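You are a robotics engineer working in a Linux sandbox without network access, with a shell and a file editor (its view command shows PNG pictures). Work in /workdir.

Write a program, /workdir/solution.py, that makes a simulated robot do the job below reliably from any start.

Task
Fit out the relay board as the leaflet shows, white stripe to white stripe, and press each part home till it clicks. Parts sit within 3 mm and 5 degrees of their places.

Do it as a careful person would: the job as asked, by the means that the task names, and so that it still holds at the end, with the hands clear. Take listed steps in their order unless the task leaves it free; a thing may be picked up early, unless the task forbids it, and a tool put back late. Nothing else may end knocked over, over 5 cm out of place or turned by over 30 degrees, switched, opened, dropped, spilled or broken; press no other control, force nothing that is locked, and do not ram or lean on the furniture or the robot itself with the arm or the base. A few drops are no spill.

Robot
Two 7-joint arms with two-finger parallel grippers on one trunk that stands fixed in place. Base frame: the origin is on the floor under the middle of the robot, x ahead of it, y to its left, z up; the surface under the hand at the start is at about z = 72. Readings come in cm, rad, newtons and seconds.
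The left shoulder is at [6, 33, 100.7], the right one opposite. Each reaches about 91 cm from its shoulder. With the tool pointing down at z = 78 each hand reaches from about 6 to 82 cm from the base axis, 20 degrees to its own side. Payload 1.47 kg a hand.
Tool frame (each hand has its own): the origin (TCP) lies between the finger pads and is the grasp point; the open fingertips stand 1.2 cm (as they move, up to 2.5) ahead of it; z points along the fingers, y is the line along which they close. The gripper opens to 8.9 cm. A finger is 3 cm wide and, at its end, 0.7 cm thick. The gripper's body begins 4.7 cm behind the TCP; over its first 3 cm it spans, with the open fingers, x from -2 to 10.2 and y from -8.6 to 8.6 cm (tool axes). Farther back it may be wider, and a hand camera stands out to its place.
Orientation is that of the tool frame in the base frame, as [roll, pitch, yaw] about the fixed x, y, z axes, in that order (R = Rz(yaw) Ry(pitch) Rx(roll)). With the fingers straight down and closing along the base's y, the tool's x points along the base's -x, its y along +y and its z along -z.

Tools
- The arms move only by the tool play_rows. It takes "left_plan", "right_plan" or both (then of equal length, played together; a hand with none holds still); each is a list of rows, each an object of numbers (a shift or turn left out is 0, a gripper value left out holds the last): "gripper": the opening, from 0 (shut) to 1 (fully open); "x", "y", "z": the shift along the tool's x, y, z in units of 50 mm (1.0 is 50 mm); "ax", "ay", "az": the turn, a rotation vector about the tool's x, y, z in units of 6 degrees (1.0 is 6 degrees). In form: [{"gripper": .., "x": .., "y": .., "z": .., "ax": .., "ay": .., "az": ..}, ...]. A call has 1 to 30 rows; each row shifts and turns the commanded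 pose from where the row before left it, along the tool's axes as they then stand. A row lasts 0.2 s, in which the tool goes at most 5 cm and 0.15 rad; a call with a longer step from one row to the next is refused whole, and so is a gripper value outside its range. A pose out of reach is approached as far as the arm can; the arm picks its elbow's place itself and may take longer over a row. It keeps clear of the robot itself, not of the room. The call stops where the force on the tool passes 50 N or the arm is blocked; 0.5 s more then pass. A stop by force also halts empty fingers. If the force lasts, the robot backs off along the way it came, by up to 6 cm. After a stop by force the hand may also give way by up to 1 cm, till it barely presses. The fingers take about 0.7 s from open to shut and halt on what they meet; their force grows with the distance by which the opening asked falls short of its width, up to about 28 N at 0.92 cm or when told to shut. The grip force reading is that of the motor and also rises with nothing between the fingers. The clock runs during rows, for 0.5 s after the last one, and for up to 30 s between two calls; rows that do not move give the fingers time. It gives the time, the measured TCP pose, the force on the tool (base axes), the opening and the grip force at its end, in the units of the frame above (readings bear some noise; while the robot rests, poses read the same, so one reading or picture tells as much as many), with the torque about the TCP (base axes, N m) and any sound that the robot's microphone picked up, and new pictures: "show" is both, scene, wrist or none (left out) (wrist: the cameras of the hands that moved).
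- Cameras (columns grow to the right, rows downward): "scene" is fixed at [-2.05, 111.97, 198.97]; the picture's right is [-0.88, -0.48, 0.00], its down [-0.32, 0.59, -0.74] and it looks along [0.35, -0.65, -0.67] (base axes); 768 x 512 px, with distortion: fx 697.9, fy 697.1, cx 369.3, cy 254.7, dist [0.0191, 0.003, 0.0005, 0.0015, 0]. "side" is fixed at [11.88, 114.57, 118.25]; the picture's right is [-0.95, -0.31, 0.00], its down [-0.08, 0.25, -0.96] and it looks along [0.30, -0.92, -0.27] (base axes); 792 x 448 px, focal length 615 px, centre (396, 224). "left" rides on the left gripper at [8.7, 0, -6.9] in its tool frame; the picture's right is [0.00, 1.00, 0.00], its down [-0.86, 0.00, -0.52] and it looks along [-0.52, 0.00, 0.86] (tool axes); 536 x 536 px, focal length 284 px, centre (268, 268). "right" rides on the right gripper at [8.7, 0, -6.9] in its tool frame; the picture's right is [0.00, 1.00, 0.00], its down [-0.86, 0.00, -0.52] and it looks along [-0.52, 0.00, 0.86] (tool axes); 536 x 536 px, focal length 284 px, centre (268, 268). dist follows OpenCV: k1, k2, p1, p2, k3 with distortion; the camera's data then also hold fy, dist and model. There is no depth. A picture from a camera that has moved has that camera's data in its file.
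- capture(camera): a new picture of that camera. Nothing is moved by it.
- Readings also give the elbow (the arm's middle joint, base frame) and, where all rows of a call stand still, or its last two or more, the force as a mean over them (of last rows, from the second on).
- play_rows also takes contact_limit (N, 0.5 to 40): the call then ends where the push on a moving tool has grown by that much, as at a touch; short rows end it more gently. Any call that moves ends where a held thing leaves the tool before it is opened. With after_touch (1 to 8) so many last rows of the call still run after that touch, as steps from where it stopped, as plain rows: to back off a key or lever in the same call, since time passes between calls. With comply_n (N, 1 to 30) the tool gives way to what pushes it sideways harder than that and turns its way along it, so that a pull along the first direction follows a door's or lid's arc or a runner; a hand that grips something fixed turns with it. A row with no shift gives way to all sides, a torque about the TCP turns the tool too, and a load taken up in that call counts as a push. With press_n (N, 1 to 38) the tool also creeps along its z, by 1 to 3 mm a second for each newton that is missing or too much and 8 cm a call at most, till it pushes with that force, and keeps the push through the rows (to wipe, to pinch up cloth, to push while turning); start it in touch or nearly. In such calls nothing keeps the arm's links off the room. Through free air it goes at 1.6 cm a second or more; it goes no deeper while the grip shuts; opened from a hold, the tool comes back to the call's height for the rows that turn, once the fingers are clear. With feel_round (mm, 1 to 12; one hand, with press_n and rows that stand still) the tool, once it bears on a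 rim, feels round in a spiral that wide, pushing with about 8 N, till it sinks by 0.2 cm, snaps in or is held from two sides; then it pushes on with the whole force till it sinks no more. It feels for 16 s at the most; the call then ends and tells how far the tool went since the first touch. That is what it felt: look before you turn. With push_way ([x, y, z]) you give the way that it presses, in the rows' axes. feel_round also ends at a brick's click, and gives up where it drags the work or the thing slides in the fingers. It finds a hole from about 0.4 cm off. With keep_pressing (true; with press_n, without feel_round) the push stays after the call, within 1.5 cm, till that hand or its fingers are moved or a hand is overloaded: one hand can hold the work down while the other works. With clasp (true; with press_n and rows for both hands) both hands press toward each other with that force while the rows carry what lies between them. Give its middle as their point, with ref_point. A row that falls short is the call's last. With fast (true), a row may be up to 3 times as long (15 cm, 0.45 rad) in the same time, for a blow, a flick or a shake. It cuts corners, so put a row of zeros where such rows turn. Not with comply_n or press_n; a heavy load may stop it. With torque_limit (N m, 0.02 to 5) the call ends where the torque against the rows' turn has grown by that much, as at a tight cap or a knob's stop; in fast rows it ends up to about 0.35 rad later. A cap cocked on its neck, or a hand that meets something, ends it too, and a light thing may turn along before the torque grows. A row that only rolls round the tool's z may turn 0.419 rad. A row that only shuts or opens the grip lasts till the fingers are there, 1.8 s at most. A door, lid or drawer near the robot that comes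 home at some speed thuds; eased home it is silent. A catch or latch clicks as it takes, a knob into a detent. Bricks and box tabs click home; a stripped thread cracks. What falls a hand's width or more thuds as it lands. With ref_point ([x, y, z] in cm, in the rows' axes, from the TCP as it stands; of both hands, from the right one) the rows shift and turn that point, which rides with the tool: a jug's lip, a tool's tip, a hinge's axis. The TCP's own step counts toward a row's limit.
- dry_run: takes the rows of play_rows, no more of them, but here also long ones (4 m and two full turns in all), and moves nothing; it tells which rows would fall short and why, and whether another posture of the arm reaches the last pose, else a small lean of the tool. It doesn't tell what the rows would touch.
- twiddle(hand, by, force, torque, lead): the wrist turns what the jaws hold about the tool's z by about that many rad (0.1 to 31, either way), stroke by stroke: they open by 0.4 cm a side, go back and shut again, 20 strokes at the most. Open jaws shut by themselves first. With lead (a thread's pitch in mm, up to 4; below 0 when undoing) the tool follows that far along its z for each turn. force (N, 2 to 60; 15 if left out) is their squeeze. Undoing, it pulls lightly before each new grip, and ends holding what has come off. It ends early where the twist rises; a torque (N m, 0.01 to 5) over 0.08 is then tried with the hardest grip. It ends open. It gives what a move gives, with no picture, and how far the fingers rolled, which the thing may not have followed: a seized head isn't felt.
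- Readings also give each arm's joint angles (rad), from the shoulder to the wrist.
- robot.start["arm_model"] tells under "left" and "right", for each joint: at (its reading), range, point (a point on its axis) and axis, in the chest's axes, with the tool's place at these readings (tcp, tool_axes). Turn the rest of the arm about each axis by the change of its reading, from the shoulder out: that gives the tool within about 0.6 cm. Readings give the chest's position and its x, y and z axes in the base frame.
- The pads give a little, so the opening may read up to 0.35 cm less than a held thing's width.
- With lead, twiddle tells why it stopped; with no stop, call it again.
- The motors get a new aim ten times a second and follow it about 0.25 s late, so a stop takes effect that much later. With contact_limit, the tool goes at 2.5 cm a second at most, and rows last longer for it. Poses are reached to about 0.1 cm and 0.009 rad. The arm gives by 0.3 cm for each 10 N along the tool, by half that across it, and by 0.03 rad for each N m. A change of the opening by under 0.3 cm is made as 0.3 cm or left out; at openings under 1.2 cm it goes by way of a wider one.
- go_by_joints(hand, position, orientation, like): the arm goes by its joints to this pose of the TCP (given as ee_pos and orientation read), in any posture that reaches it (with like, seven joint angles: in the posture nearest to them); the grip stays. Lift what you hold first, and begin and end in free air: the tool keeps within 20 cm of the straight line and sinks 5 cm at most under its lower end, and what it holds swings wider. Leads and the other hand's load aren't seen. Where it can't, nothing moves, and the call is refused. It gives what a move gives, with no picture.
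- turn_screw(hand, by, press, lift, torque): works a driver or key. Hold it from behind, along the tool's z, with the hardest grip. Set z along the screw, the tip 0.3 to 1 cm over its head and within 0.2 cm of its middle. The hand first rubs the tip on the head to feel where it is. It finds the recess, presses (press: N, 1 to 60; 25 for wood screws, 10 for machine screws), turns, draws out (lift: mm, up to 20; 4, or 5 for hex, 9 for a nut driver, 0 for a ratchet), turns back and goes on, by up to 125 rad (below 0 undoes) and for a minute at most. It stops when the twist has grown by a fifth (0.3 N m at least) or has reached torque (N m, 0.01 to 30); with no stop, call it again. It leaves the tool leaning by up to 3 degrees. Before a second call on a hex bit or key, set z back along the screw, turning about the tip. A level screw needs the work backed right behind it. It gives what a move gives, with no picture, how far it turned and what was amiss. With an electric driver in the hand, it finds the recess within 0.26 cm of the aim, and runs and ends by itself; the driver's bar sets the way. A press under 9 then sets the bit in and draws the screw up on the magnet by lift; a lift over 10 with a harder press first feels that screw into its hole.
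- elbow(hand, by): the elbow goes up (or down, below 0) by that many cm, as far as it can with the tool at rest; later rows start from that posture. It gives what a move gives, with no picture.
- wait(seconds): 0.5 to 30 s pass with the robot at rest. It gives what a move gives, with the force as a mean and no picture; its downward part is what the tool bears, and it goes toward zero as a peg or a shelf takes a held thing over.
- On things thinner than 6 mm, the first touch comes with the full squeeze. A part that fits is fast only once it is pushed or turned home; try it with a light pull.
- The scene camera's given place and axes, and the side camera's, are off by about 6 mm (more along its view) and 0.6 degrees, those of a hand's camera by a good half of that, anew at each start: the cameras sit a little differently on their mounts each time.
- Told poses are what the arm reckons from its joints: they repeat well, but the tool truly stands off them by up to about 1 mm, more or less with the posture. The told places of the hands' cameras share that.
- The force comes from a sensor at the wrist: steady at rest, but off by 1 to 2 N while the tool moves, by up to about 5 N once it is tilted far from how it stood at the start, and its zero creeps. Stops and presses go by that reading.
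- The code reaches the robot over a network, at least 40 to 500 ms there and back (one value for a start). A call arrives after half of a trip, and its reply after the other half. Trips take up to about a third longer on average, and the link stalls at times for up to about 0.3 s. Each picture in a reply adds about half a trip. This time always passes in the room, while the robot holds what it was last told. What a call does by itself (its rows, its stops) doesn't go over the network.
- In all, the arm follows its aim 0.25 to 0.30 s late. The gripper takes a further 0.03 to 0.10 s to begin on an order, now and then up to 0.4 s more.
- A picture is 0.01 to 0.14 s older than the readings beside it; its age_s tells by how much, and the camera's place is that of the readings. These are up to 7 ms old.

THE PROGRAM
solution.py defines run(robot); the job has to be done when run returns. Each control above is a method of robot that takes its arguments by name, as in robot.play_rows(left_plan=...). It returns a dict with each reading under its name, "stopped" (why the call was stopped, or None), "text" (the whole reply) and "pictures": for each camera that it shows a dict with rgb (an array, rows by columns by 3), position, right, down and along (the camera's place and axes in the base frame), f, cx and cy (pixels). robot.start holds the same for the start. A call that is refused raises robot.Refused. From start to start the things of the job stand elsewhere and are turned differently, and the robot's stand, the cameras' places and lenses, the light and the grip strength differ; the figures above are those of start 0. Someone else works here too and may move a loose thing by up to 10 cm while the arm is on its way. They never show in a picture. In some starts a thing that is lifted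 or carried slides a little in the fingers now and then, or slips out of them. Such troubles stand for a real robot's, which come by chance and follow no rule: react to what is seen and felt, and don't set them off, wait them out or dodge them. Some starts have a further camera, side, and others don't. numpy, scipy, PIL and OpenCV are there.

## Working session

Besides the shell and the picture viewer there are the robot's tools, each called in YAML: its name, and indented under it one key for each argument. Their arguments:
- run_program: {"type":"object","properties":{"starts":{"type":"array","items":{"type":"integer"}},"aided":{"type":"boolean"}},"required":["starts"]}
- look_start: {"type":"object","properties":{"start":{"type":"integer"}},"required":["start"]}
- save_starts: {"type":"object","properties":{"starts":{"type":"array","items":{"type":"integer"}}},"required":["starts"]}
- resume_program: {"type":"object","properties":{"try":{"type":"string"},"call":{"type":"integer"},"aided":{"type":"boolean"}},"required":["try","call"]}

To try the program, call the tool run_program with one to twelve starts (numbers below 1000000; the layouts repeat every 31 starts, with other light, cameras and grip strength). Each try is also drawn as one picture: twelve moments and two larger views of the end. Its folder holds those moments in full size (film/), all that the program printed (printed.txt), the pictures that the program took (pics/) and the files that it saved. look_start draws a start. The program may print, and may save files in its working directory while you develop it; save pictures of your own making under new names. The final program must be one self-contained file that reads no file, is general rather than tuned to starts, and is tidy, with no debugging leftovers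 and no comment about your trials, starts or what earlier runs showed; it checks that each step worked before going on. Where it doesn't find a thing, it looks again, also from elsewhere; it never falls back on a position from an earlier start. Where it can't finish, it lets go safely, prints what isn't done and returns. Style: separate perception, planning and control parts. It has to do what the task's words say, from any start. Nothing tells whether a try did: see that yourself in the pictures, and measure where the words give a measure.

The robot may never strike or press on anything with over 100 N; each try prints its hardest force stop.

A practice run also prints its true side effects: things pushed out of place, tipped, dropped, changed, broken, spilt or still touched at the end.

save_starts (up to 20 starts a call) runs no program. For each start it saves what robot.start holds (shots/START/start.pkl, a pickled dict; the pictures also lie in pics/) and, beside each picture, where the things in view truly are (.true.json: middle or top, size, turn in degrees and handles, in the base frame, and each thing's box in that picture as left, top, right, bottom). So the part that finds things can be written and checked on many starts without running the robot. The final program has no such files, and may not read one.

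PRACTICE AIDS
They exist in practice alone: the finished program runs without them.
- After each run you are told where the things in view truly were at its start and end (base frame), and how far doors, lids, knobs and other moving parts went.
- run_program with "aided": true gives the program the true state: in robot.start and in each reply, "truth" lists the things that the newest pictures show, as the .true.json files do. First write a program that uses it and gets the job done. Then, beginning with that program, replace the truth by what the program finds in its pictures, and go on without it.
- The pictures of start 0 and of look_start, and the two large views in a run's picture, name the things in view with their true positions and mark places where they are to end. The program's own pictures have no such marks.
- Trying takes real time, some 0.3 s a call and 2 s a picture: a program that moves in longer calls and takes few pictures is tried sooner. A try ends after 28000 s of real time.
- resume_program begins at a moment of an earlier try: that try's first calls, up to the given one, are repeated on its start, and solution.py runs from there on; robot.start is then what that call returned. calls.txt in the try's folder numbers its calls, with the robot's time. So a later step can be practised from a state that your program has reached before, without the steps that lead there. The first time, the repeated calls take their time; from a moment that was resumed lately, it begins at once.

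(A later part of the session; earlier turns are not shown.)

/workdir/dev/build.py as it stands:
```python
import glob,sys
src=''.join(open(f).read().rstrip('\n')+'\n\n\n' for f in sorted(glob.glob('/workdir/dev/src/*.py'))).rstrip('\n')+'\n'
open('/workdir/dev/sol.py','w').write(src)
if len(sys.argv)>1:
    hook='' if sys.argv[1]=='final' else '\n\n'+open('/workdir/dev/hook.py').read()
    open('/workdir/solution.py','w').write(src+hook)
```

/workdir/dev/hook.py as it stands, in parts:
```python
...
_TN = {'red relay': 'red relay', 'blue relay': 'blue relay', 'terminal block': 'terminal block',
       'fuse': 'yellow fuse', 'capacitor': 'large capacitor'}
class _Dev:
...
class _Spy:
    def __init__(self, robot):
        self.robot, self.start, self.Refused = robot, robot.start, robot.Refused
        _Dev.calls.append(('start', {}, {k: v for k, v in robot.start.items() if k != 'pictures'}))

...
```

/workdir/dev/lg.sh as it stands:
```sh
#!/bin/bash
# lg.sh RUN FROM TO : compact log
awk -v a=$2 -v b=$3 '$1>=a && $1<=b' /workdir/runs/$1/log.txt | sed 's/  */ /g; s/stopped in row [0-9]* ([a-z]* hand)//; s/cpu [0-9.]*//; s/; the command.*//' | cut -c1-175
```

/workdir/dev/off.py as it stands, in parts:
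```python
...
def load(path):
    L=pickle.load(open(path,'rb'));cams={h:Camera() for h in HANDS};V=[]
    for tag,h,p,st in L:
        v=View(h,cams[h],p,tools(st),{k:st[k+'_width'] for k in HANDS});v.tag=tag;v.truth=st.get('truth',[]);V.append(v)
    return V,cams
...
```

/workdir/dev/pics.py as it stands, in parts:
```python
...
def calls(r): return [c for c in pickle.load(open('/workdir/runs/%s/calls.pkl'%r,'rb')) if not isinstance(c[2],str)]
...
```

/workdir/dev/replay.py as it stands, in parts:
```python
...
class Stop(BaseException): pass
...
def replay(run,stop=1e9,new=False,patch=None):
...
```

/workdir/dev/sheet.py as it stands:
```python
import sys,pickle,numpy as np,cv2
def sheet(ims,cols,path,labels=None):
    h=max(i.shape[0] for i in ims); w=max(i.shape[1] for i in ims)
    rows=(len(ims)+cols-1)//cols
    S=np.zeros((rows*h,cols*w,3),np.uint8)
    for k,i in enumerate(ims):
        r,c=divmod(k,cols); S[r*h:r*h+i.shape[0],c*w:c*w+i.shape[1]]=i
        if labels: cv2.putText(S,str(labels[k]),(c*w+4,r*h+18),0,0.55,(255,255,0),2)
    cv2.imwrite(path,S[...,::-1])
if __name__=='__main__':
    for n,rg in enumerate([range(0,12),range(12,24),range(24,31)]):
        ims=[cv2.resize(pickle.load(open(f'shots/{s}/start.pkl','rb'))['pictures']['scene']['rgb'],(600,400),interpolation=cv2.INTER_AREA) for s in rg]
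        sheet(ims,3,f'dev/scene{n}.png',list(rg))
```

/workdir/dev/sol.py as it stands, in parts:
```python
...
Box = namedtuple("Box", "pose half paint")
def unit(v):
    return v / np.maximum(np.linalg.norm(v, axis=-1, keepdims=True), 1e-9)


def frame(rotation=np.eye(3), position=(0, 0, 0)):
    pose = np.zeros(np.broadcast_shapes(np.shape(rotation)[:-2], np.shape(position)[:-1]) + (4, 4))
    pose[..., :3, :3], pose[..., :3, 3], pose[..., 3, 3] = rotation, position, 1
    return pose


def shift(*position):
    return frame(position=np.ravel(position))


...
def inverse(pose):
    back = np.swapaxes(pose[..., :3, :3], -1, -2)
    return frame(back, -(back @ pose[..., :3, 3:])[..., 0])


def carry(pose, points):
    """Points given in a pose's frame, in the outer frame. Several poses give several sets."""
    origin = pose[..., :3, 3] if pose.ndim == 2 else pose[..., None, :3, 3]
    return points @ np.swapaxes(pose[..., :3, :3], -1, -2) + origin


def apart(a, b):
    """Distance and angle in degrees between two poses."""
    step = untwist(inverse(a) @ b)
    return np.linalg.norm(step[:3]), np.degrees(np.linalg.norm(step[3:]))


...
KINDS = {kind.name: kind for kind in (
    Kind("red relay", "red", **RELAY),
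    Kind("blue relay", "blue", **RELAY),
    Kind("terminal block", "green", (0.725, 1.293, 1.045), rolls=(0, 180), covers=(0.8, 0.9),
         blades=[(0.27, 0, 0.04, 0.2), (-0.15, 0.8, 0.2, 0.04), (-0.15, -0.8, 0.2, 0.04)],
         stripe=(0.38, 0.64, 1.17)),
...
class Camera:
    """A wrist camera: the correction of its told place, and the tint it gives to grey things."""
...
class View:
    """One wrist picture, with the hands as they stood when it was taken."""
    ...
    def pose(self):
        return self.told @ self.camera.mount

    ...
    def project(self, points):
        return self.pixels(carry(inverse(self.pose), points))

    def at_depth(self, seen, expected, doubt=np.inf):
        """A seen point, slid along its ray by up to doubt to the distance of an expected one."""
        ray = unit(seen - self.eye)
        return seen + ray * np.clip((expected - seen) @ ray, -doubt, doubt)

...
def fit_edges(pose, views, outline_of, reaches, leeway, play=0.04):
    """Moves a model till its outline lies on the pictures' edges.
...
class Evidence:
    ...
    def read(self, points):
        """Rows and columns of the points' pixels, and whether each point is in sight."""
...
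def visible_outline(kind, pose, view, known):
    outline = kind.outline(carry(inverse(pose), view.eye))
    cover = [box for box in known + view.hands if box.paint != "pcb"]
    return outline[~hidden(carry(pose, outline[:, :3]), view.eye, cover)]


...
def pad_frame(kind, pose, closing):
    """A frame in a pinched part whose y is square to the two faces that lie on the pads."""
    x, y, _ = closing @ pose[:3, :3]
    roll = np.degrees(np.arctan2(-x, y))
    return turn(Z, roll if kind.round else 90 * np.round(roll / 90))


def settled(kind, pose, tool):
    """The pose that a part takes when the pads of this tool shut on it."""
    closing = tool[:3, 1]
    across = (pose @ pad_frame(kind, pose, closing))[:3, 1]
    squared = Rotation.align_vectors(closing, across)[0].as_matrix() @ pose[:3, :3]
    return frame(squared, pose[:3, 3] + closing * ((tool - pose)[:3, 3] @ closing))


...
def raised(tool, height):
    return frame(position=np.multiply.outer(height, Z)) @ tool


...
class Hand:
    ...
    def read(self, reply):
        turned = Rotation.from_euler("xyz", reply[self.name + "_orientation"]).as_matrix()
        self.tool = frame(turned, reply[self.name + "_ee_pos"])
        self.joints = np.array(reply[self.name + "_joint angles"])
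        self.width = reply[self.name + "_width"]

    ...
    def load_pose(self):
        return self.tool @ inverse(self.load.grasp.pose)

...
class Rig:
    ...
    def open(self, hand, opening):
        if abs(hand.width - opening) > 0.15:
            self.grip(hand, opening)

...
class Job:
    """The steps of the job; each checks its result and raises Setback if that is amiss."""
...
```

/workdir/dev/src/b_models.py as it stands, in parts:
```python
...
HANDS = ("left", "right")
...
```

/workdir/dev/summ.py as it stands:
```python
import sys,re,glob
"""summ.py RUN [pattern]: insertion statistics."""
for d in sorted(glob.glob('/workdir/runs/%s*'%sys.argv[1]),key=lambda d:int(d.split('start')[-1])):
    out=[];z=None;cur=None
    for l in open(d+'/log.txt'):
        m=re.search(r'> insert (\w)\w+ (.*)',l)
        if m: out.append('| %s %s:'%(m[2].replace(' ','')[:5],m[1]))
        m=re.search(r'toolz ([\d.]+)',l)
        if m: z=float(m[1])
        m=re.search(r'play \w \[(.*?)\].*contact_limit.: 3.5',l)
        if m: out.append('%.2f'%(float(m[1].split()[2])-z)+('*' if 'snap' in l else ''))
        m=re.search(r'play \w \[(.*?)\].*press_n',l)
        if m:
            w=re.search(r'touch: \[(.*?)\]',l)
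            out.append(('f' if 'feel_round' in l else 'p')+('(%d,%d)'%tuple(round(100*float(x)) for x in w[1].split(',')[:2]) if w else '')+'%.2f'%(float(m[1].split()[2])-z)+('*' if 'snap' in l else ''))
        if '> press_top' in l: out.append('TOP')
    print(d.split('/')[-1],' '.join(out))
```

```bash
cd /workdir/dev; grep -n "SETBACK\|REFUSED\|50 N\|looks_home.*False" ../runs/019_start{8,9,11,13}/log.txt | sed 's/..\/runs\///; s/log.txt:[0-9]*://; s/  */ /g' | cut -c1-200; python summ.py 019; grep "fuse" ../runs/019_start4/log.txt | head -12 | sed 's/  */ /g' | cut -c1-150; grep -B14 -A12 "looks_home 4700 uF False" ../runs/019_start4/log.txt | sed 's/  */ /g' | cut -c1-150
```

```text
019_start8/ 48 114.2 < SETBACK pick the fingers missed the red relay
019_start8/ 58 132.4 < SETBACK inspect the red relay isn't where it was
019_start8/ 58 132.4 < SETBACK pick the red relay isn't where it was
019_start8/177 349.3 REFUSED go_by_joints it found no way there; nothing moved
019_start9/176 345.8 < SETBACK pick the fingers missed the terminal block
019_start9/182 356.6 < SETBACK inspect the terminal block isn't where it was
019_start9/182 356.6 < SETBACK pick the terminal block isn't where it was
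019_start11/ 91 188.3 < SETBACK insert the blue relay slipped out of the left hand
019_start11/157 305.0 < SETBACK insert the blue relay didn't click into COIL 2
019_start13/147 317.5 REFUSED go_by_joints it found no way there; nothing moved
019_start13/169 360.3 < SETBACK insert the blue relay didn't click into COIL 3
019_start13/178 381.3 . play r [ 64.6 -20.16 79.85] F [-2. -0. 3.] w 0.0 {'press_n': 32} stopped in row 6 (right hand): the force on the tool passed its limit at 50 N (the reading heard: snap
019_start13/258 551.5 < SETBACK present the capacitor slipped out of the left hand
019_start13/258 551.5 < SETBACK pass_on the capacitor slipped out of the left hand
019_start4 | MAIN l: 0.62 f(0,-2)-0.17* | COIL1 r: 1.07 f(2,-8)0.34* | COIL2 l: 1.23 f(2,25)0.12* | COIL3 r: 0.96 f(-20,-11)0.25* | 24VIN r: 1.31 f(6,33)0.49 p-0.22* | 4700u l: 1.10 f(-3,-3)0.12*
019_start8 | MAIN l: 0.71 f(1,-3)-0.03* | COIL1 l: 1.20 f(5,21)0.11* | COIL2 r: 0.85 f(-2,4)0.10* | COIL3 r: 0.85 f(8,3)0.12* | 24VIN l: 0.19 f(-7,-1)0.08* | FUSE r: 0.90 f(3,-2)0.07* | 4700u r: 0.95 f(2,2)0.08*
019_start9 | MAIN l: 0.80 f(-21,6)0.05* | COIL1 l: 0.84 f(-20,4)0.03* | COIL2 r: 1.20 f(-12,26)0.10* | COIL3 r: 0.77 f(6,0)-0.05* | 24VIN l: 0.21 f(-12,-4)0.06* | FUSE r: 0.82 f(8,-1)-0.04* | 4700u l: 1.00 f(2,-3)0.08*
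019_start11 | MAIN l: 1.20 f(9,-4)0.19* | COIL1 l: | COIL1 l: 0.87 f(4,-2)0.11* | COIL2 r: 0.78 f(34,4)0.35 p0.04 TOP p1.05 | COIL3 r: 0.66 f(3,-9)-0.15* | 24VIN r: 0.16 f(-9,-8)0.05* | FUSE r: 0.87 f(6,0)-0.01* | 4700u l: 1.11 f(0,-2)0.21*
019_start13 | MAIN l: 1.21 f(3,-2)0.10* | COIL1 l: 0.88 f(3,-6)0.09* | COIL2 r: 1.30 f(-7,32)0.25* | COIL3 r: 1.30 f(1,41)0.71 p0.44 TOP p0.92* | 24VIN l: 1.08 f(-13,-1)0.07* | FUSE r: 1.14 f(11,2)-0.12* | 4700u r: 0.97 f(-2,0)0.00*
019_start19 
 36 71.8 anyhow fuse 3v [73.83 25.97 72.52] fill [1.03 0.92 0.88] sup 0.76 stripe 0.00 err [-0. -0. -0.] dyaw 90 tilt 87.9 (true 86)
199 415.8 > fit fuse FUSE
199 415.8 > pick fuse@[73.83 25.97 72.52] 
199 415.8 > inspect fuse@[73.83 25.97 72.52] left
205 429.5 near fuse 2v [73.76 25.97 72.59] fill [0.09 1.15] sup 0.74 stripe 0.00 err [-0.07 0. 0.06] dyaw 90 tilt 87.3 (true 86)
205 429.5 anyhow fuse 2v [73.76 25.97 72.59] fill [0.09 1.15] sup 0.74 stripe 0.00 err [-0.07 0. 0.06] dyaw 90 tilt 87.3 (true 86)
205 429.5 anyhow fuse 2v [73.76 25.97 72.59] fill [0.09 1.15] sup 0.74 stripe 0.00 err [-0.07 0. 0.06] dyaw 90 tilt 87.3 (true 86)
205 429.5 anyhow fuse 2v [73.8 25.21 73.15] fill [ 0.88 -0.08] sup 0.33 stripe 0.00 err [ 0.03 -1.43 1.18] dyaw -50 tilt 163.5 (true 86)
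205 429.5 anyhow fuse 2v [73.88 25.38 72.68] fill [ 0.89 -0.08] sup 0.34 stripe 0.00 err [ 0.11 -1.27 0.7 ] dyaw -51 tilt 162.4 (true 86)
205 429.5 < SETBACK inspect the fuse isn't where it was
205 429.5 < SETBACK pick the fuse isn't where it was
205 429.5 > search fuse 
317 674.5 . go_b r [ 35.96 -32.98 98.01] F [-0. 0. 1.] w 4.01 dq 0.01 
318 677.3 . go_b l [57.95 -8.81 85.51] F [0. 1. 0.] w 2.99 dq 0.00 
318 677.3 > line_up left 4700 uF
319 679.7 . play l [57.97 -8.82 81.32] F [1. 1. 0.] w 2.99 {'contact_limit': 6} 
320 679.7 near capacitor 1v [57.9 -8.79 78.29] fill [0.12] sup 0.78 stripe 0.33 err [-0.1 0.01 -0.06] dyaw -90 tilt 0.2 (true 0)
320 679.7 load moved [ 0.01 0.03 -0.01] [-0.03 -0.09 -0.6 ] err [-0.01 0.01 0.04] dyaw -90 tilt 0.2 (true 0)
320 679.7 < line_up cpu 0.2
320 679.7 seat [57.98 -8.77 76.61] moved [ 0.01 0.05 -0.01] toolz 79.54
321 681.0 . play l [57.96 -8.82 81.07] F [0. 1. 0.] w 2.99 
322 682.7 . play l [57.98 -8.79 80.64] F [0. 1. 0.] w 2.99 {'contact_limit': 3.5} stopped in row 5 (left hand): the force on the tool changed by as mu
323 686.4 . play l [57.98 -8.84 79.66] F [-0. 1. 0.] w 2.99 {'press_n': 24, 'feel_round': 3.5} stopped in row 10 (left hand): it sank and bears again,
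324 687.5 . play l [58.06 -8.8 79.68] F [0. 1. 0.] w 4.05 
325 688.8 . play l [57.99 -8.85 85.63] F [0. 1. 1.] w 4.05 
326 688.8 near capacitor 1v [57.69 -8.76 76.65] fill [-0.11] sup 0.73 stripe 0.26 err [-0.29 0.05 0.01] dyaw -90 tilt 8.4 (true 1)
326 688.8 looks_home 4700 uF False
326 688.8 < SETBACK insert the capacitor doesn't look home in 4700 uF
326 688.8 > inspect capacitor@[57.99 -8.78 76.73] left
327 691.2 . play l [58.01 -8.84 85.64] F [0. 1. 1.] w 8.84 
328 693.0 . go_b l [57.84 -8.56 85.72] F [0. 1. 0.] w 8.84 dq 0.02 
330 696.2 . go_b l [58.17 -8.59 85.71] F [1. 1. 1.] w 8.84 dq 0.03 
331 696.2 near capacitor 2v [57.93 -8.75 76.72] fill [-0.11 -0.04] sup 0.68 stripe 0.94 err [0.02 0.06 0.07] dyaw -91 tilt 2.2 (true 1)
331 696.2 anyhow capacitor 2v [58.02 -8.67 76.6 ] fill [0.23 0.31] sup 0.34 stripe 0.21 err [0.11 0.1 1.05] dyaw -159 tilt 176.4 (true 1)
331 696.2 anyhow fuse 2v [ 65.98 -10.11 73.74] fill [-0.12 0. ] sup 0.35 stripe 0.00 err [ -8.27 -36.65 1.16] dyaw 11 tilt 81.9 (true 86)
331 696.2 anyhow capacitor 2v [57.64 -8.44 76.6 ] fill [ 0.02 -0.07] sup 0.46 stripe 0.63 err [-0.35 0.45 -0.04] dyaw -95 tilt 13.9 (true 1)
331 696.2 < SETBACK inspect the capacitor isn't where it was
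331 696.2 > search capacitor 
332 704.2 . go_b l [36.05 33.02 97.98] F [0. 1. 1.] w 8.84 dq 0.04 
```

```bash
cd /workdir/dev; ./lg.sh 019_start11 148 170 | grep -v "> \|< in\|near blue relay 2v"; echo; ./lg.sh 019_start13 160 181 | grep -v "> \|< in\|near blue relay 2v"; python - <<'EOF'
import pickle
for run in ('019_start11','019_start13'):
  c=[x for x in pickle.load(open('../runs/%s/calls.pkl'%run,'rb')) if not isinstance(x[2],str)]
  for i in (range(151,157) if '11' in run else range(163,169)):
    if c[i][0]=='capture': continue
    r=c[i][2]; print(i,r['right_ee_pos'],r['right_orientation'],r['right_contact_force'],r['right_ft_torque'],r['right_width'],[l[:120] for l in r['text'].split('\n') if 'went' in l or 'heard' in l or 'stopped' in l])
EOF
```

```text
148 284.7 . go_b r [64.54 -4.55 84.64] F [ 0. -0. 0.] w 2.81 dq 0.02 
149 286.9 . play r [64.56 -4.53 80.47] F [ 0. 0. -0.] w 2.81 {'contact_limit': 6} 
150 286.9 near blue relay 1v [64.65 -4.47 77.64] fill [0.47] sup 0.77 stripe 0.51 err [ 0.15 -0.02 -0.11] dyaw -90 tilt 5.1 (true 0)
150 286.9 load moved [ 0.09 0.12 -0.1 ] [4.98 0.1 0.03] err [ 0.15 0.03 -0.04] dyaw -90 tilt 5.0 (true 0)
150 286.9 < line_up 
150 286.9 seat [64.58 -4.6 76.01] moved [ 0.04 -0.05 0.03] toolz 78.78
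151 287.9 . play r [64.54 -4.49 80.42] F [ 0. -0. -0.] w 2.81 
152 289.9 . play r [64.52 -4.33 79.56] F [1. 1. 0.] w 2.81 {'contact_limit': 3.5} : the force on the tool changed by as much as was asked; the 
153 299.7 . play r [64.88 -4.32 79.13] F [-0. 0. 0.] w 2.81 {'press_n': 24, 'feel_round': 3.5} : it sank and bears again, or is held from two sides; the co the right tool went
154 302.3 . play r [64.8 -4.37 78.82] F [-2. -2. 28.] w 2.81 {'press_n': 32} 
155 303.1 . go_b r [64.79 -4.38 78.81] F [0. 0. 0.] w 2.81 dq 0.01 
156 304.1 . play r [64.79 -4.38 78.8 ] F [0. 0. 0.] w 3.88 
157 305.0 . play r [64.77 -4.34 84.78] F [ 0. 0. -1.] w 3.88 
157 305.0 < SETBACK insert the blue relay didn't click into COIL 2
158 306.4 . play r [64.79 -4.35 84.85] F [0. 0. 0.] w 8.87 
159 307.9 . go_b r [64.52 -4.71 85.06] F [ 0. -0. 0.] w 8.87 dq 0.01 
161 310.8 . go_b r [64.55 -4.33 84.99] F [0. 0. 0.] w 8.87 dq 0.01 
162 310.8 anyhow blue relay 2v [64.73 -4.46 76.16] fill [0.85 0.78] sup 0.84 stripe 0.69 err [0.12 0.09 0.01] dyaw -90 tilt 4.7 (true 4)
163 313.1 . play r [64.56 -4.34 85. ] F [ 0. -0. 0.] w 0.0 
164 316.6 . go_b r [64.59 -4.56 85.78] F [ 0. 0. -0.] w 0.0 dq 0.01 
165 321.5 . play r [64.51 -4.56 80.07] F [ 0. -0. 1.] w 0.0 {'contact_limit': 4} : the force on the tool changed by as much as was asked; the heard: snap
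166 324.1 . play r [64.38 -4.73 79.83] F [-1. -1. 30.] w 0.0 {'press_n': 32} 
167 324.9 . go_b r [64.36 -4.74 79.85] F [ 0. -0. 0.] w 0.0 dq 0.00 
168 325.9 . play r [64.46 -4.51 85.73] F [ 0. -0. -0.] w 0.0 
168 325.9 < press_top 
168 325.9 < fit 
169 330.4 . go_b r [ 36.06 -32.94 98.01] F [ 0. -0. 0.] w 0.0 dq 0.01 
170 331.6 . play l [36.05 33.01 98. ] F [ 0. -1. -0.] w 8.87 

160 342.6 . go_b r [ 64.43 -20.04 84.65] F [-0. 0. -1.] w 2.82 dq 0.05 
161 345.0 . play r [ 64.47 -20.07 80.48] F [ 0. -0. -0.] w 2.82 {'contact_limit': 6} 
162 345.0 near blue relay 1v [ 64.4 -20.04 77.35] fill [0.56] sup 0.66 stripe 0.46 err [-0.1 0.17 0.01] dyaw -90 tilt 11.0 (true 3)
162 345.0 load moved [-0.07 0.12 -0.28] [10.91 0.02 -0. ] err [-0.09 0.25 0.12] dyaw -90 tilt 11.0 (true 3)
162 345.0 < line_up 
162 345.0 seat [ 64.41 -20.03 75.94] moved [-0.07 0.02 -0.01] toolz 78.93
163 346.8 . play r [ 64.49 -19.63 80.55] F [-0. -0. 0.] w 2.82 
164 348.3 . play r [ 64.53 -19.6 80.23] F [-0. -0. 1.] w 2.82 {'contact_limit': 3.5} : the force on the tool changed by as much as was asked; the 
165 354.2 . play r [ 64.61 -19.18 79.64] F [ 0. -0. 2.] w 2.82 {'press_n': 24, 'feel_round': 3.5} : it sank and bears again, or is held from two sides; the co the right tool w
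166 357.0 . play r [ 64.72 -19.3 79.37] F [-1. -2. 30.] w 2.82 {'press_n': 32} 
167 358.0 . go_b r [ 64.71 -19.32 79.34] F [ 0. -1. 2.] w 2.82 dq 0.01 
168 359.1 . play r [ 64.71 -19.32 79.34] F [-0. -0. 0.] w 3.87 
169 360.3 . play r [ 64.64 -19.33 85.27] F [-0. 0. 1.] w 3.87 
169 360.3 < SETBACK insert the blue relay didn't click into COIL 3
170 362.1 . play r [ 64.68 -19.29 85.35] F [-0. -0. 1.] w 8.9 
171 364.2 . go_b r [ 64.39 -19.84 85.3 ] F [ 0. 0. -0.] w 8.9 dq 0.01 
173 367.4 . go_b r [ 64.5 -19.59 85.32] F [ 0. 0. -0.] w 8.9 dq 0.01 
174 367.4 anyhow blue relay 2v [ 64.62 -19.88 76.45] fill [0.54 0.74] sup 0.83 stripe 0.82 err [ 0.01 0.09 -0. ] dyaw -90 tilt 3.7 (true 3)
175 370.3 . play r [ 64.5 -19.57 85.32] F [0. 0. 0.] w 0.0 
176 374.6 . go_b r [ 64.49 -20.09 85.71] F [-0. -0. -0.] w 0.0 dq 0.02 
177 379.5 . play r [ 64.48 -20.07 80.32] F [ 0. -0. 0.] w 0.0 {'contact_limit': 4} : the force on the tool changed by as much as was asked; the 
178 381.3 . play r [ 64.6 -20.16 79.85] F [-2. -0. 3.] w 0.0 {'press_n': 32} : the force on the tool passed its limit at 50 N (the reading heard: snap
179 382.6 . play r [ 64.46 -20.11 85.79] F [ 0. 0. -0.] w 0.0 
179 382.6 < press_top 
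179 382.6 < fit 
180 384.6 . play r [ 64.46 -20.11 85.75] F [-0. -0. 0.] w 8.9 
181 390.1 . go_b r [40.09 7.4 81.65] F [ 0. -0. 0.] w 8.9 dq 0.04 
151 [64.54, -4.49, 80.42] [3.135, 0.084, 1.569] [0.2, -0.5, -0.3] [0.09, 0.03, -0.01] 2.81 []
152 [64.52, -4.33, 79.56] [3.138, 0.082, 1.572] [0.6, 0.8, 0.1] [0.07, 0.02, -0.01] 2.81 ['stopped in row 7 (right hand): the force on the tool changed by as much as was asked; the commanded pose now lies on the']
153 [64.88, -4.32, 79.13] [-3.073, 0.091, 1.573] [-0.2, 0.2, 0.0] [0.13, -0.05, 0.06] 2.81 ['the right tool went since the first touch: [0.34, 0.04, -0.3]', 'stopped in row 10 (right hand): it sank and bears again, or is held from two sides; the commanded pose is now the measur']
154 [64.8, -4.37, 78.82] [-3.073, 0.091, 1.573] [-2.2, -1.9, 28.4] [0.16, -0.07, 0.05] 2.81 []
155 [64.79, -4.38, 78.81] [-3.075, 0.089, 1.572] [0.4, 0.3, 0.5] [0.01, -0.04, -0.01] 2.81 []
156 [64.79, -4.38, 78.8] [-3.075, 0.089, 1.572] [0.3, 0.2, 0.0] [0.0, 0.05, -0.01] 3.88 []
163 [64.49, -19.63, 80.55] [-3.141, 0.19, 1.571] [-0.5, -0.2, 0.3] [0.05, -0.08, 0.02] 2.82 []
164 [64.53, -19.6, 80.23] [3.14, 0.188, 1.571] [-0.3, -0.3, 1.2] [0.09, -0.05, 0.03] 2.82 ['stopped in row 4 (right hand): the force on the tool changed by as much as was asked; the commanded pose now lies on the']
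165 [64.61, -19.18, 79.64] [-3.124, 0.185, 1.571] [0.2, -0.3, 1.8] [0.11, -0.08, 0.02] 2.82 ['the right tool went since the first touch: [0.01, 0.41, -0.61]', 'stopped in row 10 (right hand): it sank and bears again, or is held from two sides; the commanded pose is now the measur']
166 [64.72, -19.3, 79.37] [-3.121, 0.181, 1.571] [-1.4, -1.9, 29.6] [0.05, 0.08, 0.06] 2.82 []
167 [64.71, -19.32, 79.34] [-3.121, 0.181, 1.571] [0.0, -0.7, 1.5] [0.09, -0.04, 0.04] 2.82 []
168 [64.71, -19.32, 79.34] [-3.122, 0.181, 1.571] [-0.3, -0.5, 0.5] [0.09, -0.06, 0.03] 3.87 []
```

```bash
cd /workdir/dev; python pics.py 019_start4:203 019_start4:205; cat pics.py | head -30
```

```text
import sys,glob,cv2,pickle,functools,numpy as np
sys.path.insert(0,'/workdir/dev')
from sheet import sheet
"""pics.py RUN:call[:x,y,r] ..."""
@functools.cache
def calls(r): return [c for c in pickle.load(open('/workdir/runs/%s/calls.pkl'%r,'rb')) if not isinstance(c[2],str)]
ims=[];lab=[]
for a in sys.argv[1:]:
    p=a.split(':');im=cv2.imdecode(list(calls(p[0])[int(p[1])][2]['pictures'].values())[0]['rgb'],1)
    if len(p)>2:
        x,y,r=map(int,p[2].split(','));im=im[max(0,y-r):y+r,max(0,x-r):x+r]
    im=cv2.resize(im,(400,400),interpolation=cv2.INTER_CUBIC);ims.append((255*(im/255.)**.75).astype(np.uint8));lab.append(p[0][4:]+':'+p[1])
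sheet(ims,min(3,len(ims)),'/workdir/dev/a.png',lab)
```

```bash
cd /workdir/dev; cat replay.py | head -60; grep -h -B3 "< line_up" ../runs/01[6789]*/log.txt | grep "load moved" | sed 's/  */ /g; s/\[ /[/g; s/ \]/]/g' | python -c "
import sys,re,numpy as np
n=0
for l in sys.stdin:
    v=[float(x) for x in re.findall(r'-?\d+\.?\d*',l)]
    n+=1
    if np.abs(v[2:5]).max()>0.2 or np.abs(v[5:8]).max()>2.5: print(l.strip())
print(n)"
```

```text
"""replay(run, stop): re-executes a run's program on its recorded replies; returns (module, frames)."""
import pickle,sys,types,os,glob,cv2,numpy as np
class Stop(BaseException): pass
class Fake:
    class Refused(Exception): pass
    def __init__(s,C,stop): s.C=C;s.i=1;s.n=0;s.stop=stop;s.start=C[0][2]
    def __getattr__(s,name):
        def call(**kw):
            if s.n>=s.stop or s.i>=len(s.C): raise Stop
            n,k,r=s.C[s.i];s.i+=1
            if n!=name: print('DIVERGED at',s.n,n,name);raise Stop
            if isinstance(r,str): raise s.Refused(r)
            s.n+=1
            if r.get('pictures'): r=dict(r,pictures={c:dict(p,rgb=cv2.imdecode(p['rgb'],1)) for c,p in r['pictures'].items()})
            return r
        return call
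def replay(run,stop=1e9,new=False,patch=None):
    d='/workdir/runs/'+run
    C=pickle.load(open(d+'/calls.pkl','rb'))
    src=open('/workdir/dev/sol.py').read()+open('/workdir/dev/hook.py').read() if new else open(d+'/solution.py').read()
    m=types.ModuleType('m');sys.modules['m']=m;exec(compile(src,'m','exec'),m.__dict__)
    if patch: patch(m)
    os.makedirs('/tmp/rp',exist_ok=True);cwd=os.getcwd();os.chdir('/tmp/rp');frames={}
    try: m.run(Fake(C,stop),False)
    except Stop:
        tb=sys.exc_info()[2]
        while tb: frames[tb.tb_frame.f_code.co_name]=dict(tb.tb_frame.f_locals);tb=tb.tb_next
    os.chdir(cwd)
    return m,frames
def upgrade(m,job,*extra):
    """Swaps in the current source for the replayed objects."""
    import subprocess;subprocess.run([sys.executable,'/workdir/dev/build.py'])
    old=m.KINDS;dev=m._Dev
    exec(compile(open('/workdir/dev/sol.py').read(),'m','exec'),m.__dict__)
    for o in (job,job.room,job.planner,job.rig,*job.hands,*[h.arm for h in job.hands],*job.room.parts,*extra): o.__class__=getattr(m,type(o).__name__)
    for p in job.room.parts: p.kind=m.KINDS[p.kind.name]
    job.other=job.planner.other
77 177.1 load moved [0.12 -0.05 -0.27] [-7.69 0.03 179.82] err [0.24 -0.05 0.15] dyaw 90 tilt 4.8 (true 0)
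238 526.9 load moved [0.03 0.03 -0.03] [4.68 2.74 -3.76] err [0.07 0.14 0.05] dyaw -86 tilt 5.5 (true 2)
92 243.7 load moved [-0.02 0.24 -0.21] [2.85 0.04 0.01] err [-0.03 0.11 0.15] dyaw -90 tilt 2.9 (true 4)
93 196.2 load moved [-0.09 0.01 -0.52] [3.72 -0.08 -0.05] err [-0.1 0.02 -0.09] dyaw -90 tilt 3.8 (true 2)
161 330.1 load moved [-0.1 -0.03 -0.46] [1.9 -0. -0.01] err [-0.1 0.06 0.12] dyaw -90 tilt 1.9 (true 1)
93 242.5 load moved [-0.04 -0.06 -0.41] [3.76 -0.06 -0.02] err [-0.1 -0.06 -0.09] dyaw -90 tilt 3.6 (true 2)
161 405.7 load moved [-0.02 0.03 -0.4] [6. -0. -0.01] err [-0.04 -0.09 -0.02] dyaw -90 tilt 6.0 (true 4)
109 273.3 load moved [-0.05 0.07 -0.09] [2.51 -0.02 -0.01] err [-0.09 0.15 0.09] dyaw -90 tilt 2.8 (true 1)
150 286.9 load moved [0.09 0.12 -0.1] [4.98 0.1 0.03] err [0.15 0.03 -0.04] dyaw -90 tilt 5.0 (true 0)
127 275.4 load moved [-0.04 0.05 -0.04] [2.92 0.07 0.] err [0.01 0.25 0.13] dyaw -90 tilt 2.8 (true 1)
162 345.0 load moved [-0.07 0.12 -0.28] [10.91 0.02 -0.] err [-0.09 0.25 0.12] dyaw -90 tilt 11.0 (true 3)
60 140.4 load moved [-0.08 0.03 -0.62] [0.04 -2.31 -0.] err [-0.11 0.07 -0.18] dyaw -90 tilt 2.2 (true 1)
92 199.2 load moved [0.1 -0.03 -0.43] [3.55 -0.05 -0.03] err [0.14 0.07 0.02] dyaw -90 tilt 3.7 (true 2)
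158 332.6 load moved [0.09 -0.01 -0.23] [0.62 -0. -0.01] err [0.18 0.01 0.13] dyaw -90 tilt 0.5 (true 3)
191 400.6 load moved [0.12 0.12 -0.26] [7.47 -0. 0.01] err [0.19 0.18 0.09] dyaw -90 tilt 7.5 (true 1)
92 198.6 load moved [0.02 -0.03 -0.42] [0.06 -3.35 0.02] err [0.03 0.01 -0.09] dyaw -90 tilt 3.4 (true 1)
192 377.1 load moved [-0. 0.08 -0.07] [2.78 -0.04 -0.01] err [-0.05 0.11 -0.02] dyaw -90 tilt 2.5 (true 1)
95
```

View /workdir/dev/a.png

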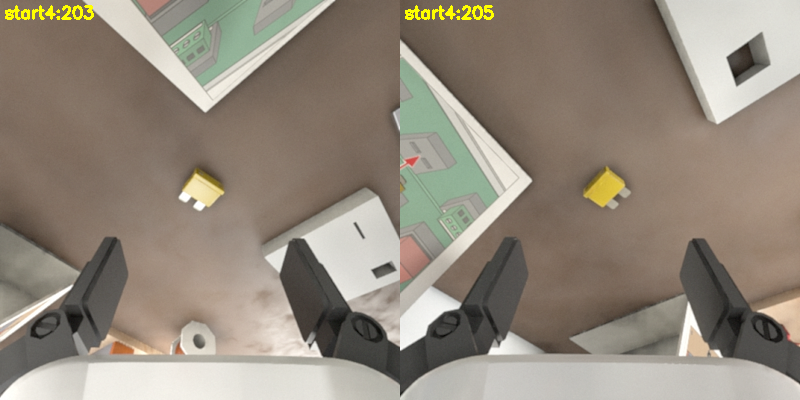

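```bash
cd /workdir/dev; cat > grab.py <<'EOF'
"""Collects the inputs of every sight_load of some runs into loads/RUN.pkl (plain data)."""
import sys,os,pickle,numpy as np
from replay import replay
os.makedirs('loads',exist_ok=True)
for run in sys.argv[1:]:
    out=[]
    def patch(m):
        f=m.Job.sight_load
        def g(self,hand,views,*a,**k):
            part,grasp=hand.load
            tn=m._TN[part.kind.name];T=[t for t in m._Dev.truth if t['name']==tn]
            t=min(T,key=lambda t:np.linalg.norm(t['centre']-hand.load_pose[:3,3])) if T else None
            out.append(dict(run=run,n=m._Dev.n,kind=part.kind.name,tool=hand.tool,width=hand.width,expected=hand.load_pose,truth=t,table=self.room.table,board=self.room.board,
                known=[tuple(b) for b in self.room.known(part)],
                views=[dict(hand=v.hand,raw=v.raw,tool=v.tool,told=v.told,focal=v.focal,centre=v.centre,size=v.size,hands=[tuple(b) for b in v.hands],mount=v.camera.mount,tint=v.camera.tint) for v in views]))
            r=f(self,hand,views,*a,**k); out[-1]['result']=hand.load_pose; return r
        m.Job.sight_load=g
    replay(run,patch=patch)
    pickle.dump(out,open('loads/%s.pkl'%run,'wb'));print(run,len(out))
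EOF
python - <<'EOF'
s=open('replay.py').read()
s=s.replace("s.start=C[0][2]","s.start=start_of(C)").replace("class Stop(BaseException): pass","""class Stop(BaseException): pass
RUN=[None]
def start_of(C):
    import json
    st=dict(C[0][2])
    if 'pictures' in st: st['pictures']={c:dict(p,rgb=cv2.imdecode(p['rgb'],1)) for c,p in st['pictures'].items()}
    else: st['pictures']=pickle.load(open('/workdir/shots/%s/start.pkl'%RUN[0].split('start')[1],'rb'))['pictures']
    return st""").replace("    d='/workdir/runs/'+run\n","    d='/workdir/runs/'+run;RUN[0]=run\n")
open('replay.py','w').write(s)
s=open('hook.py').read()
s=s.replace("_Dev.calls.append(('start', {}, {k: v for k, v in robot.start.items() if k != 'pictures'}))","_Dev.calls.append(('start', {}, dict(robot.start, pictures={c: dict(p, rgb=cv2.imencode('.png', p['rgb'])[1]) for c, p in robot.start['pictures'].items() if c in HANDS})))")
open('hook.py','w').write(s)
EOF
(python grab.py 019_start13 019_start11 019_start9 017_start1 017_start3 > g1.txt 2>&1 &  python grab.py 019_start8 017_start6 017_start10 019_start4 > g2.txt 2>&1; wait); cat g1.txt g2.txt | grep -v ":" | tail -12
```

```text
019_start9 14
All parts are pressed home.
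017_start1 15
All parts are pressed home.
017_start3 14
All parts are pressed home.
019_start8 15
All parts are pressed home.
017_start6 14
All parts are pressed home.
017_start10 14
019_start4 12
```

```bash
cd /workdir/dev; cat > ld.py <<'EOF'
import pickle,glob,numpy as np,cv2,importlib
import sol as m
np.set_printoptions(precision=2,suppress=True,linewidth=200)
def loads(pat='*'):
    for f in sorted(glob.glob('/workdir/dev/loads/%s.pkl'%pat)):
        for L in pickle.load(open(f,'rb')):
            vs=[]
            for d in L['views']:
                v=m.View.__new__(m.View);v.camera=m.Camera();v.camera.mount,v.camera.tint=d['mount'],d['tint']
                for k in 'hand raw tool told focal centre size'.split(): setattr(v,k,d[k])
                v.hands=[m.Box(*b) for b in d['hands']];vs.append(v)
            L['views']=vs;L['kind']=m.KINDS[L['kind']];L['known']=[m.Box(*b) for b in L['known']]
            yield L
def over(kind,pose,v,label,S=420,R=3.0,draw=True,centre=None):
    c=v.project(pose[:3,3] if centre is None else centre);r=R*v.focal/np.linalg.norm(v.eye-pose[:3,3]);k=S/(2*r)
    M=np.array([[k,0,S/2-k*c[0]],[0,k,S/2-k*c[1]]]);im=cv2.warpAffine(v.raw,M,(S,S),flags=cv2.INTER_CUBIC)
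    im=(255*(im/255.)**.65).astype(np.uint8)
    if draw:
        o=m.visible_outline(kind,pose,v,[]);p=v.project(m.carry(pose,o[:,:3]))
        for u,sg in zip(p,o[:,6]):
            u=((u-c)*k+S/2).round().astype(int)
            if (u>=0).all() and (u<S-1).all(): im[u[1]:u[1]+2,u[0]:u[0]+2]=(255,0,255) if sg else (255,255,0)
    cv2.putText(im,label,(2,14),0,0.5,(255,255,0),1);return im
def save(ims,n,f='/workdir/dev/a.png'):
    ims=ims+[ims[0]*0]*(-len(ims)%n);cv2.imwrite(f,np.vstack([np.hstack(ims[j:j+n]) for j in range(0,len(ims),n)])[...,::-1])
EOF
python - <<'EOF'
from ld import *
ims=[[],[]]
for L in loads():
    if (L['run'][4:],L['n']) in (('start13',162),('start11',150),('start9',192)):
        ims[0].append(over(L['kind'],L['expected'],L['views'][0],'exp %s %d'%(L['run'],L['n'])))
        ims[1].append(over(L['kind'],L['result'],L['views'][0],'res',centre=L['expected'][:3,3]))
        print(L['truth'])
save(ims[0]+ims[1],len(ims[0]))
EOF
```

```text
{'name': 'blue relay', 'centre': [64.5, -4.4, 77.2], 'size': [2.8, 2.8, 3.8], 'yaw': -90.0, 'tilt': 0, 'foot_top_z': [75.3, 79.1]}
{'name': 'blue relay', 'centre': [64.5, -20.1, 76.8], 'size': [2.8, 2.8, 3.8], 'yaw': -90.0, 'tilt': 3, 'foot_top_z': [74.9, 78.8]}
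```

View /workdir/dev/a.png

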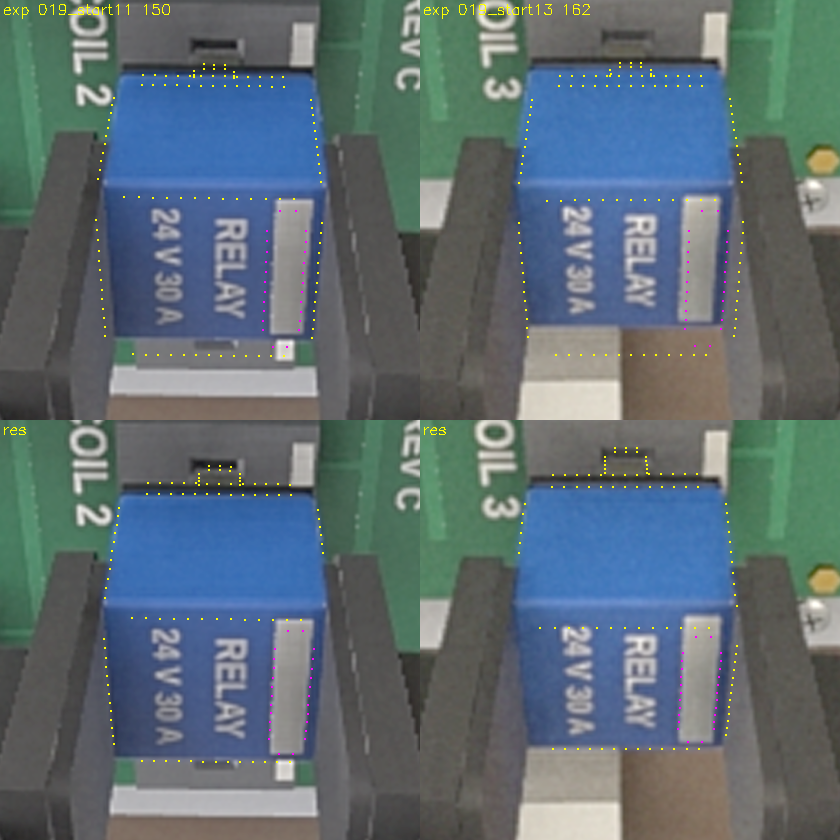

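```bash
cd /workdir/dev; cat > t14.py <<'EOF'
from ld import *
import sys
def err(L,pose):
    t=L['truth'];c=m.carry(pose,np.array([0,0,-.55]))-t['centre'];tool=L['tool'][:3,:3]
    return np.r_[c@tool,np.degrees(np.arccos(min(1,pose[2,2])))-t['tilt']]
def fit_pinched(kind,pose,tool,views,tilt=0.03,reaches=(3,2,1.5)):
    pads=m.pad_frame(kind,pose,tool[:3,1])
    def outline_of(view,pose):
        o=m.visible_outline(kind,pose@m.inverse(pads),view,[])
        return np.c_[o[:,:3]@pads[:3,:3],o[:,3:6]@pads[:3,:3],o[:,6]]
    start=m.frame(m.settled(kind,pose,tool)[:3,:3],pose[:3,3])@pads
    lee=[0.3,0.3,0.3,0.03 if kind.rocks else 0.004,tilt,0.05 if kind.round else 0.003]
    f=m.fit_edges(start,views,outline_of,reaches,lee);return f._replace(pose=f.pose@m.inverse(pads))
E=[];ims=[]
for L in loads():
    if len(L['views'])>1 or 'result' not in L: continue
    k,e,v,tool=L['kind'],L['expected'],L['views'][0],L['tool']
    fits=[]
    for dz in (0,-0.2,-0.4,-0.6,0.2,0.4):
      for dy in (-0.1,0.1):
        f=fit_pinched(k,m.shift(tool[:3,1]*dy)@m.raised(e,dz),tool,[v],reaches=(2.5,2,1.5))
        fits.append((f.support-m.apart(f.pose,e)[1]/60,f))
    f=max(fits,key=lambda x:x[0])[1]
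    p=f.pose;place=e[:3,3]
    slid=np.linalg.norm(v.at_depth(p[:3,3],place)-place)>0.22
    p2=m.frame(p[:3,:3],v.at_depth(p[:3,3],place,0.12 if slid else 0.35))
    row=np.r_[err(L,e),err(L,L['result']),err(L,p),err(L,p2)];E.append(row)
    if np.abs(row[[0,2,4,12]]).max()>0.17 or np.abs(row[[7,15]]).max()>2.5:
        print(L['run'],L['n'],k.name[:8],'exp',row[:4],'old',row[4:8],'raw',row[8:12],'new',row[12:],'%.2f'%f.support,L['truth']['tilt'])
E=np.array(E);print(len(E));print('mean',E.mean(0).reshape(-1,4));print('sd',E.std(0).reshape(-1,4))
EOF
python t14.py
```

```text
017_start1 76 red rela exp [ 0.09  0.03 -0.25  0.2 ] old [ 0.13  0.03 -0.2   2.25] raw [-0.09  0.03  0.05  2.16] new [ 0.14  0.03 -0.21  2.16] 0.78 0
017_start10 93 blue rel exp [-0.03 -0.   -0.43 -1.85] old [ 0.02 -0.1   0.09  1.85] raw [-0.08 -0.1   0.19 -1.11] new [ 0.   -0.1   0.09 -1.11] 0.74 2
017_start10 161 blue rel exp [ 0.07  0.   -0.58 -0.79] old [ 0.06 -0.1  -0.12  0.9 ] raw [-0.   -0.1  -0.06  0.67] new [ 0.08 -0.1  -0.15  0.67] 0.80 1
017_start3 61 red rela exp [-0.06  0.01 -0.17  0.25] old [ 0.08  0.06 -0.    2.09] raw [-0.04  0.08  0.07  0.94] new [ 0.08  0.08 -0.06  0.94] 0.84 0
017_start3 93 blue rel exp [-0.04 -0.06 -0.32 -1.88] old [-0.06 -0.1   0.09  1.64] raw [-0.15 -0.1   0.18 -1.45] new [-0.07 -0.09  0.09 -1.45] 0.77 2
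017_start3 161 blue rel exp [-0.18 -0.02 -0.37 -3.95] old [-0.09 -0.04  0.02  2.03] raw [-0.2  -0.05  0.13 -1.35] new [-0.12 -0.04  0.04 -1.35] 0.78 4
017_start3 246 fuse exp [ 0.02 -0.05 -0.27  0.22] old [ 0.19 -0.1  -0.14  2.06] raw [ 0.01 -0.1   0.07  1.91] new [ 0.19 -0.1  -0.14  1.91] 0.64 0
019_start11 60 red rela exp [ 0.11 -0.07 -0.26 -0.89] old [ 0.16 -0.15 -0.22 -0.56] raw [-0.04 -0.15  0.   -0.57] new [ 0.16 -0.15 -0.22 -0.57] 0.72 1
019_start11 118 blue rel exp [ 0.21  0.06 -0.08 -0.97] old [ 0.26  0.02 -0.05  1.23] raw [0.09 0.02 0.14 1.23] new [ 0.26  0.02 -0.05  1.23] 0.75 1
019_start11 150 blue rel exp [-0.13  0.06 -0.06  0.04] old [0.03 0.15 0.04 4.99] raw [-0.06  0.15  0.15  1.78] new [0.01 0.15 0.05 1.78] 0.87 0
019_start11 207 blue rel exp [-0.14  0.03  0.19 -0.78] old [-0.11  0.12  0.2   0.57] raw [-0.02  0.12  0.1   0.57] new [-0.11  0.12  0.2   0.57] 0.82 1
019_start11 306 capacito exp [ 0.05 -0.14 -0.24  0.1 ] old [ 0.09 -0.19 -0.21  0.04] raw [-0.07 -0.19 -0.02  0.03] new [ 0.09 -0.19 -0.21  0.03] 0.78 0
019_start13 127 blue rel exp [ 0.18  0.05 -0.17 -0.92] old [ 0.25  0.01 -0.13  1.85] raw [0.04 0.01 0.11 1.83] new [ 0.25  0.01 -0.13  1.83] 0.81 1
019_start13 162 blue rel exp [ 0.03 -0.02 -0.39 -2.77] old [ 0.25 -0.09 -0.12  8.01] raw [ 0.15 -0.09 -0.02 -1.  ] new [ 0.22 -0.09 -0.11 -1.  ] 0.79 3
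019_start4 60 red rela exp [-0.06 -0.05 -0.43 -0.82] old [-0.11 -0.07  0.18  1.16] raw [-0.02 -0.07 -0.01 -0.29] new [ 0.06 -0.07 -0.1  -0.29] 0.68 1
019_start4 92 blue rel exp [ 0.07  0.04 -0.45 -1.76] old [ 0.07  0.14 -0.02  1.67] raw [-0.01  0.14  0.07 -1.34] new [ 0.06  0.14 -0.02 -1.34] 0.76 2
019_start4 158 blue rel exp [ 0.01  0.08 -0.36 -2.76] old [ 0.01  0.18 -0.13 -2.45] raw [ 0.01  0.18  0.05 -2.36] new [ 0.09  0.18 -0.04 -2.36] 0.77 3
019_start4 191 terminal exp [-0.01  0.08 -0.35 -0.79] old [ 0.18  0.19 -0.09  6.49] raw [-0.04  0.2   0.12  0.13] new [0.04 0.2  0.03 0.13] 0.85 1
019_start8 92 red rela exp [-0.03 -0.04 -0.33 -0.91] old [ 0.03 -0.01  0.09  2.38] raw [ 0.02 -0.02  0.06  1.34] new [ 0.1  -0.02 -0.03  1.34] 0.82 1
019_start9 60 red rela exp [ 0.17 -0.09 -0.03  0.25] old [ 0.19 -0.06 -0.02  1.9 ] raw [ 0.07 -0.06  0.12  1.91] new [ 0.19 -0.06 -0.02  1.91] 0.84 0
019_start9 94 blue rel exp [ 0.08  0.01 -0.11 -0.86] old [ 0.21  0.02 -0.   -0.23] raw [0.06 0.02 0.21 0.36] new [0.23 0.03 0.01 0.36] 0.77 1
019_start9 126 blue rel exp [ 0.18  0.   -0.12 -3.72] old [ 0.06 -0.08 -0.2  -1.4 ] raw [-0.02 -0.08 -0.12 -1.46] new [ 0.06 -0.08 -0.2  -1.46] 0.75 4
019_start9 271 capacito exp [ 0.2  -0.07  0.03  0.05] old [ 0.18 -0.03 -0.    1.08] raw [ 0.12 -0.03  0.06  0.99] new [ 0.18 -0.03 -0.    0.99] 0.78 0
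62
mean [[ 0.02 -0.   -0.11 -0.75]
 [ 0.05  0.   -0.03  1.  ]
 [-0.05  0.    0.07  0.24]
 [ 0.05  0.   -0.03  0.24]]
sd [[0.08 0.05 0.16 0.95]
 [0.1  0.09 0.09 1.6 ]
 [0.1  0.1  0.1  1.03]
 [0.1  0.1  0.09 1.03]]
```

```bash
cd /workdir/dev; python - <<'EOF'
s=open('t14.py').read()
s=s.replace("for dz in (0,-0.2,-0.4,-0.6,0.2,0.4):","for dz in (0,-0.2,-0.4,-0.6,0.2):").replace("for dy in (-0.1,0.1):","for dy in (0,):")
s=s.replace("    row=np.r_","""    ray=m.unit(p[:3,3]-v.eye);w=1/np.array([.08,.08,.25])**2
    t=((w*ray)@(place-p[:3,3])-0.08/0.09**2)/((w*ray)@ray+1/0.09**2)
    p2=m.frame(p[:3,:3],p[:3,3]+t*ray)
    row=np.r_""").replace("np.abs(row[[0,2,4,12]]).max()>0.17 or np.abs(row[[7,15]]).max()>2.5","abs(row[12])>0.14 or abs(row[15])>2.5")
open('t14.py','w').write(s)
EOF
python t14.py
```

```text
017_start10 227 fuse exp [-0.08 -0.05  0.08 -1.91] old [-0.11 -0.01  0.03  0.55] raw [-0.23 -0.02  0.15 -0.23] new [-0.14 -0.02  0.05 -0.23] 0.67 2
019_start11 118 blue rel exp [ 0.21  0.06 -0.08 -0.97] old [ 0.26  0.02 -0.05  1.23] raw [0.09 0.02 0.14 1.23] new [0.18 0.02 0.04 1.23] 0.75 1
019_start13 127 blue rel exp [ 0.18  0.05 -0.17 -0.92] old [ 0.25  0.01 -0.13  1.85] raw [0.05 0.01 0.1  1.85] new [ 0.15  0.01 -0.01  1.85] 0.79 1
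019_start13 162 blue rel exp [ 0.03 -0.02 -0.39 -2.77] old [ 0.25 -0.09 -0.12  8.01] raw [ 0.14 -0.09  0.   -0.87] new [ 0.16 -0.09 -0.02 -0.87] 0.79 3
019_start4 191 terminal exp [-0.01  0.08 -0.35 -0.79] old [ 0.18  0.19 -0.09  6.49] raw [ 0.17  0.18 -0.06 -0.68] new [ 0.15  0.18 -0.04 -0.68] 0.62 1
019_start9 60 red rela exp [ 0.17 -0.09 -0.03  0.25] old [ 0.19 -0.06 -0.02  1.9 ] raw [ 0.07 -0.06  0.11  1.9 ] new [ 0.15 -0.06  0.03  1.9 ] 0.84 0
019_start9 271 capacito exp [ 0.2  -0.07  0.03  0.05] old [ 0.18 -0.03 -0.    1.08] raw [ 0.12 -0.03  0.06  0.99] new [ 0.18 -0.03 -0.01  0.99] 0.78 0
62
mean [[ 0.02 -0.   -0.11 -0.75]
 [ 0.05  0.   -0.03  1.  ]
 [-0.05  0.    0.08  0.27]
 [ 0.02  0.    0.    0.27]]
sd [[0.08 0.05 0.16 0.95]
 [0.1  0.09 0.09 1.6 ]
 [0.09 0.09 0.08 1.  ]
 [0.08 0.09 0.08 1.  ]]
```

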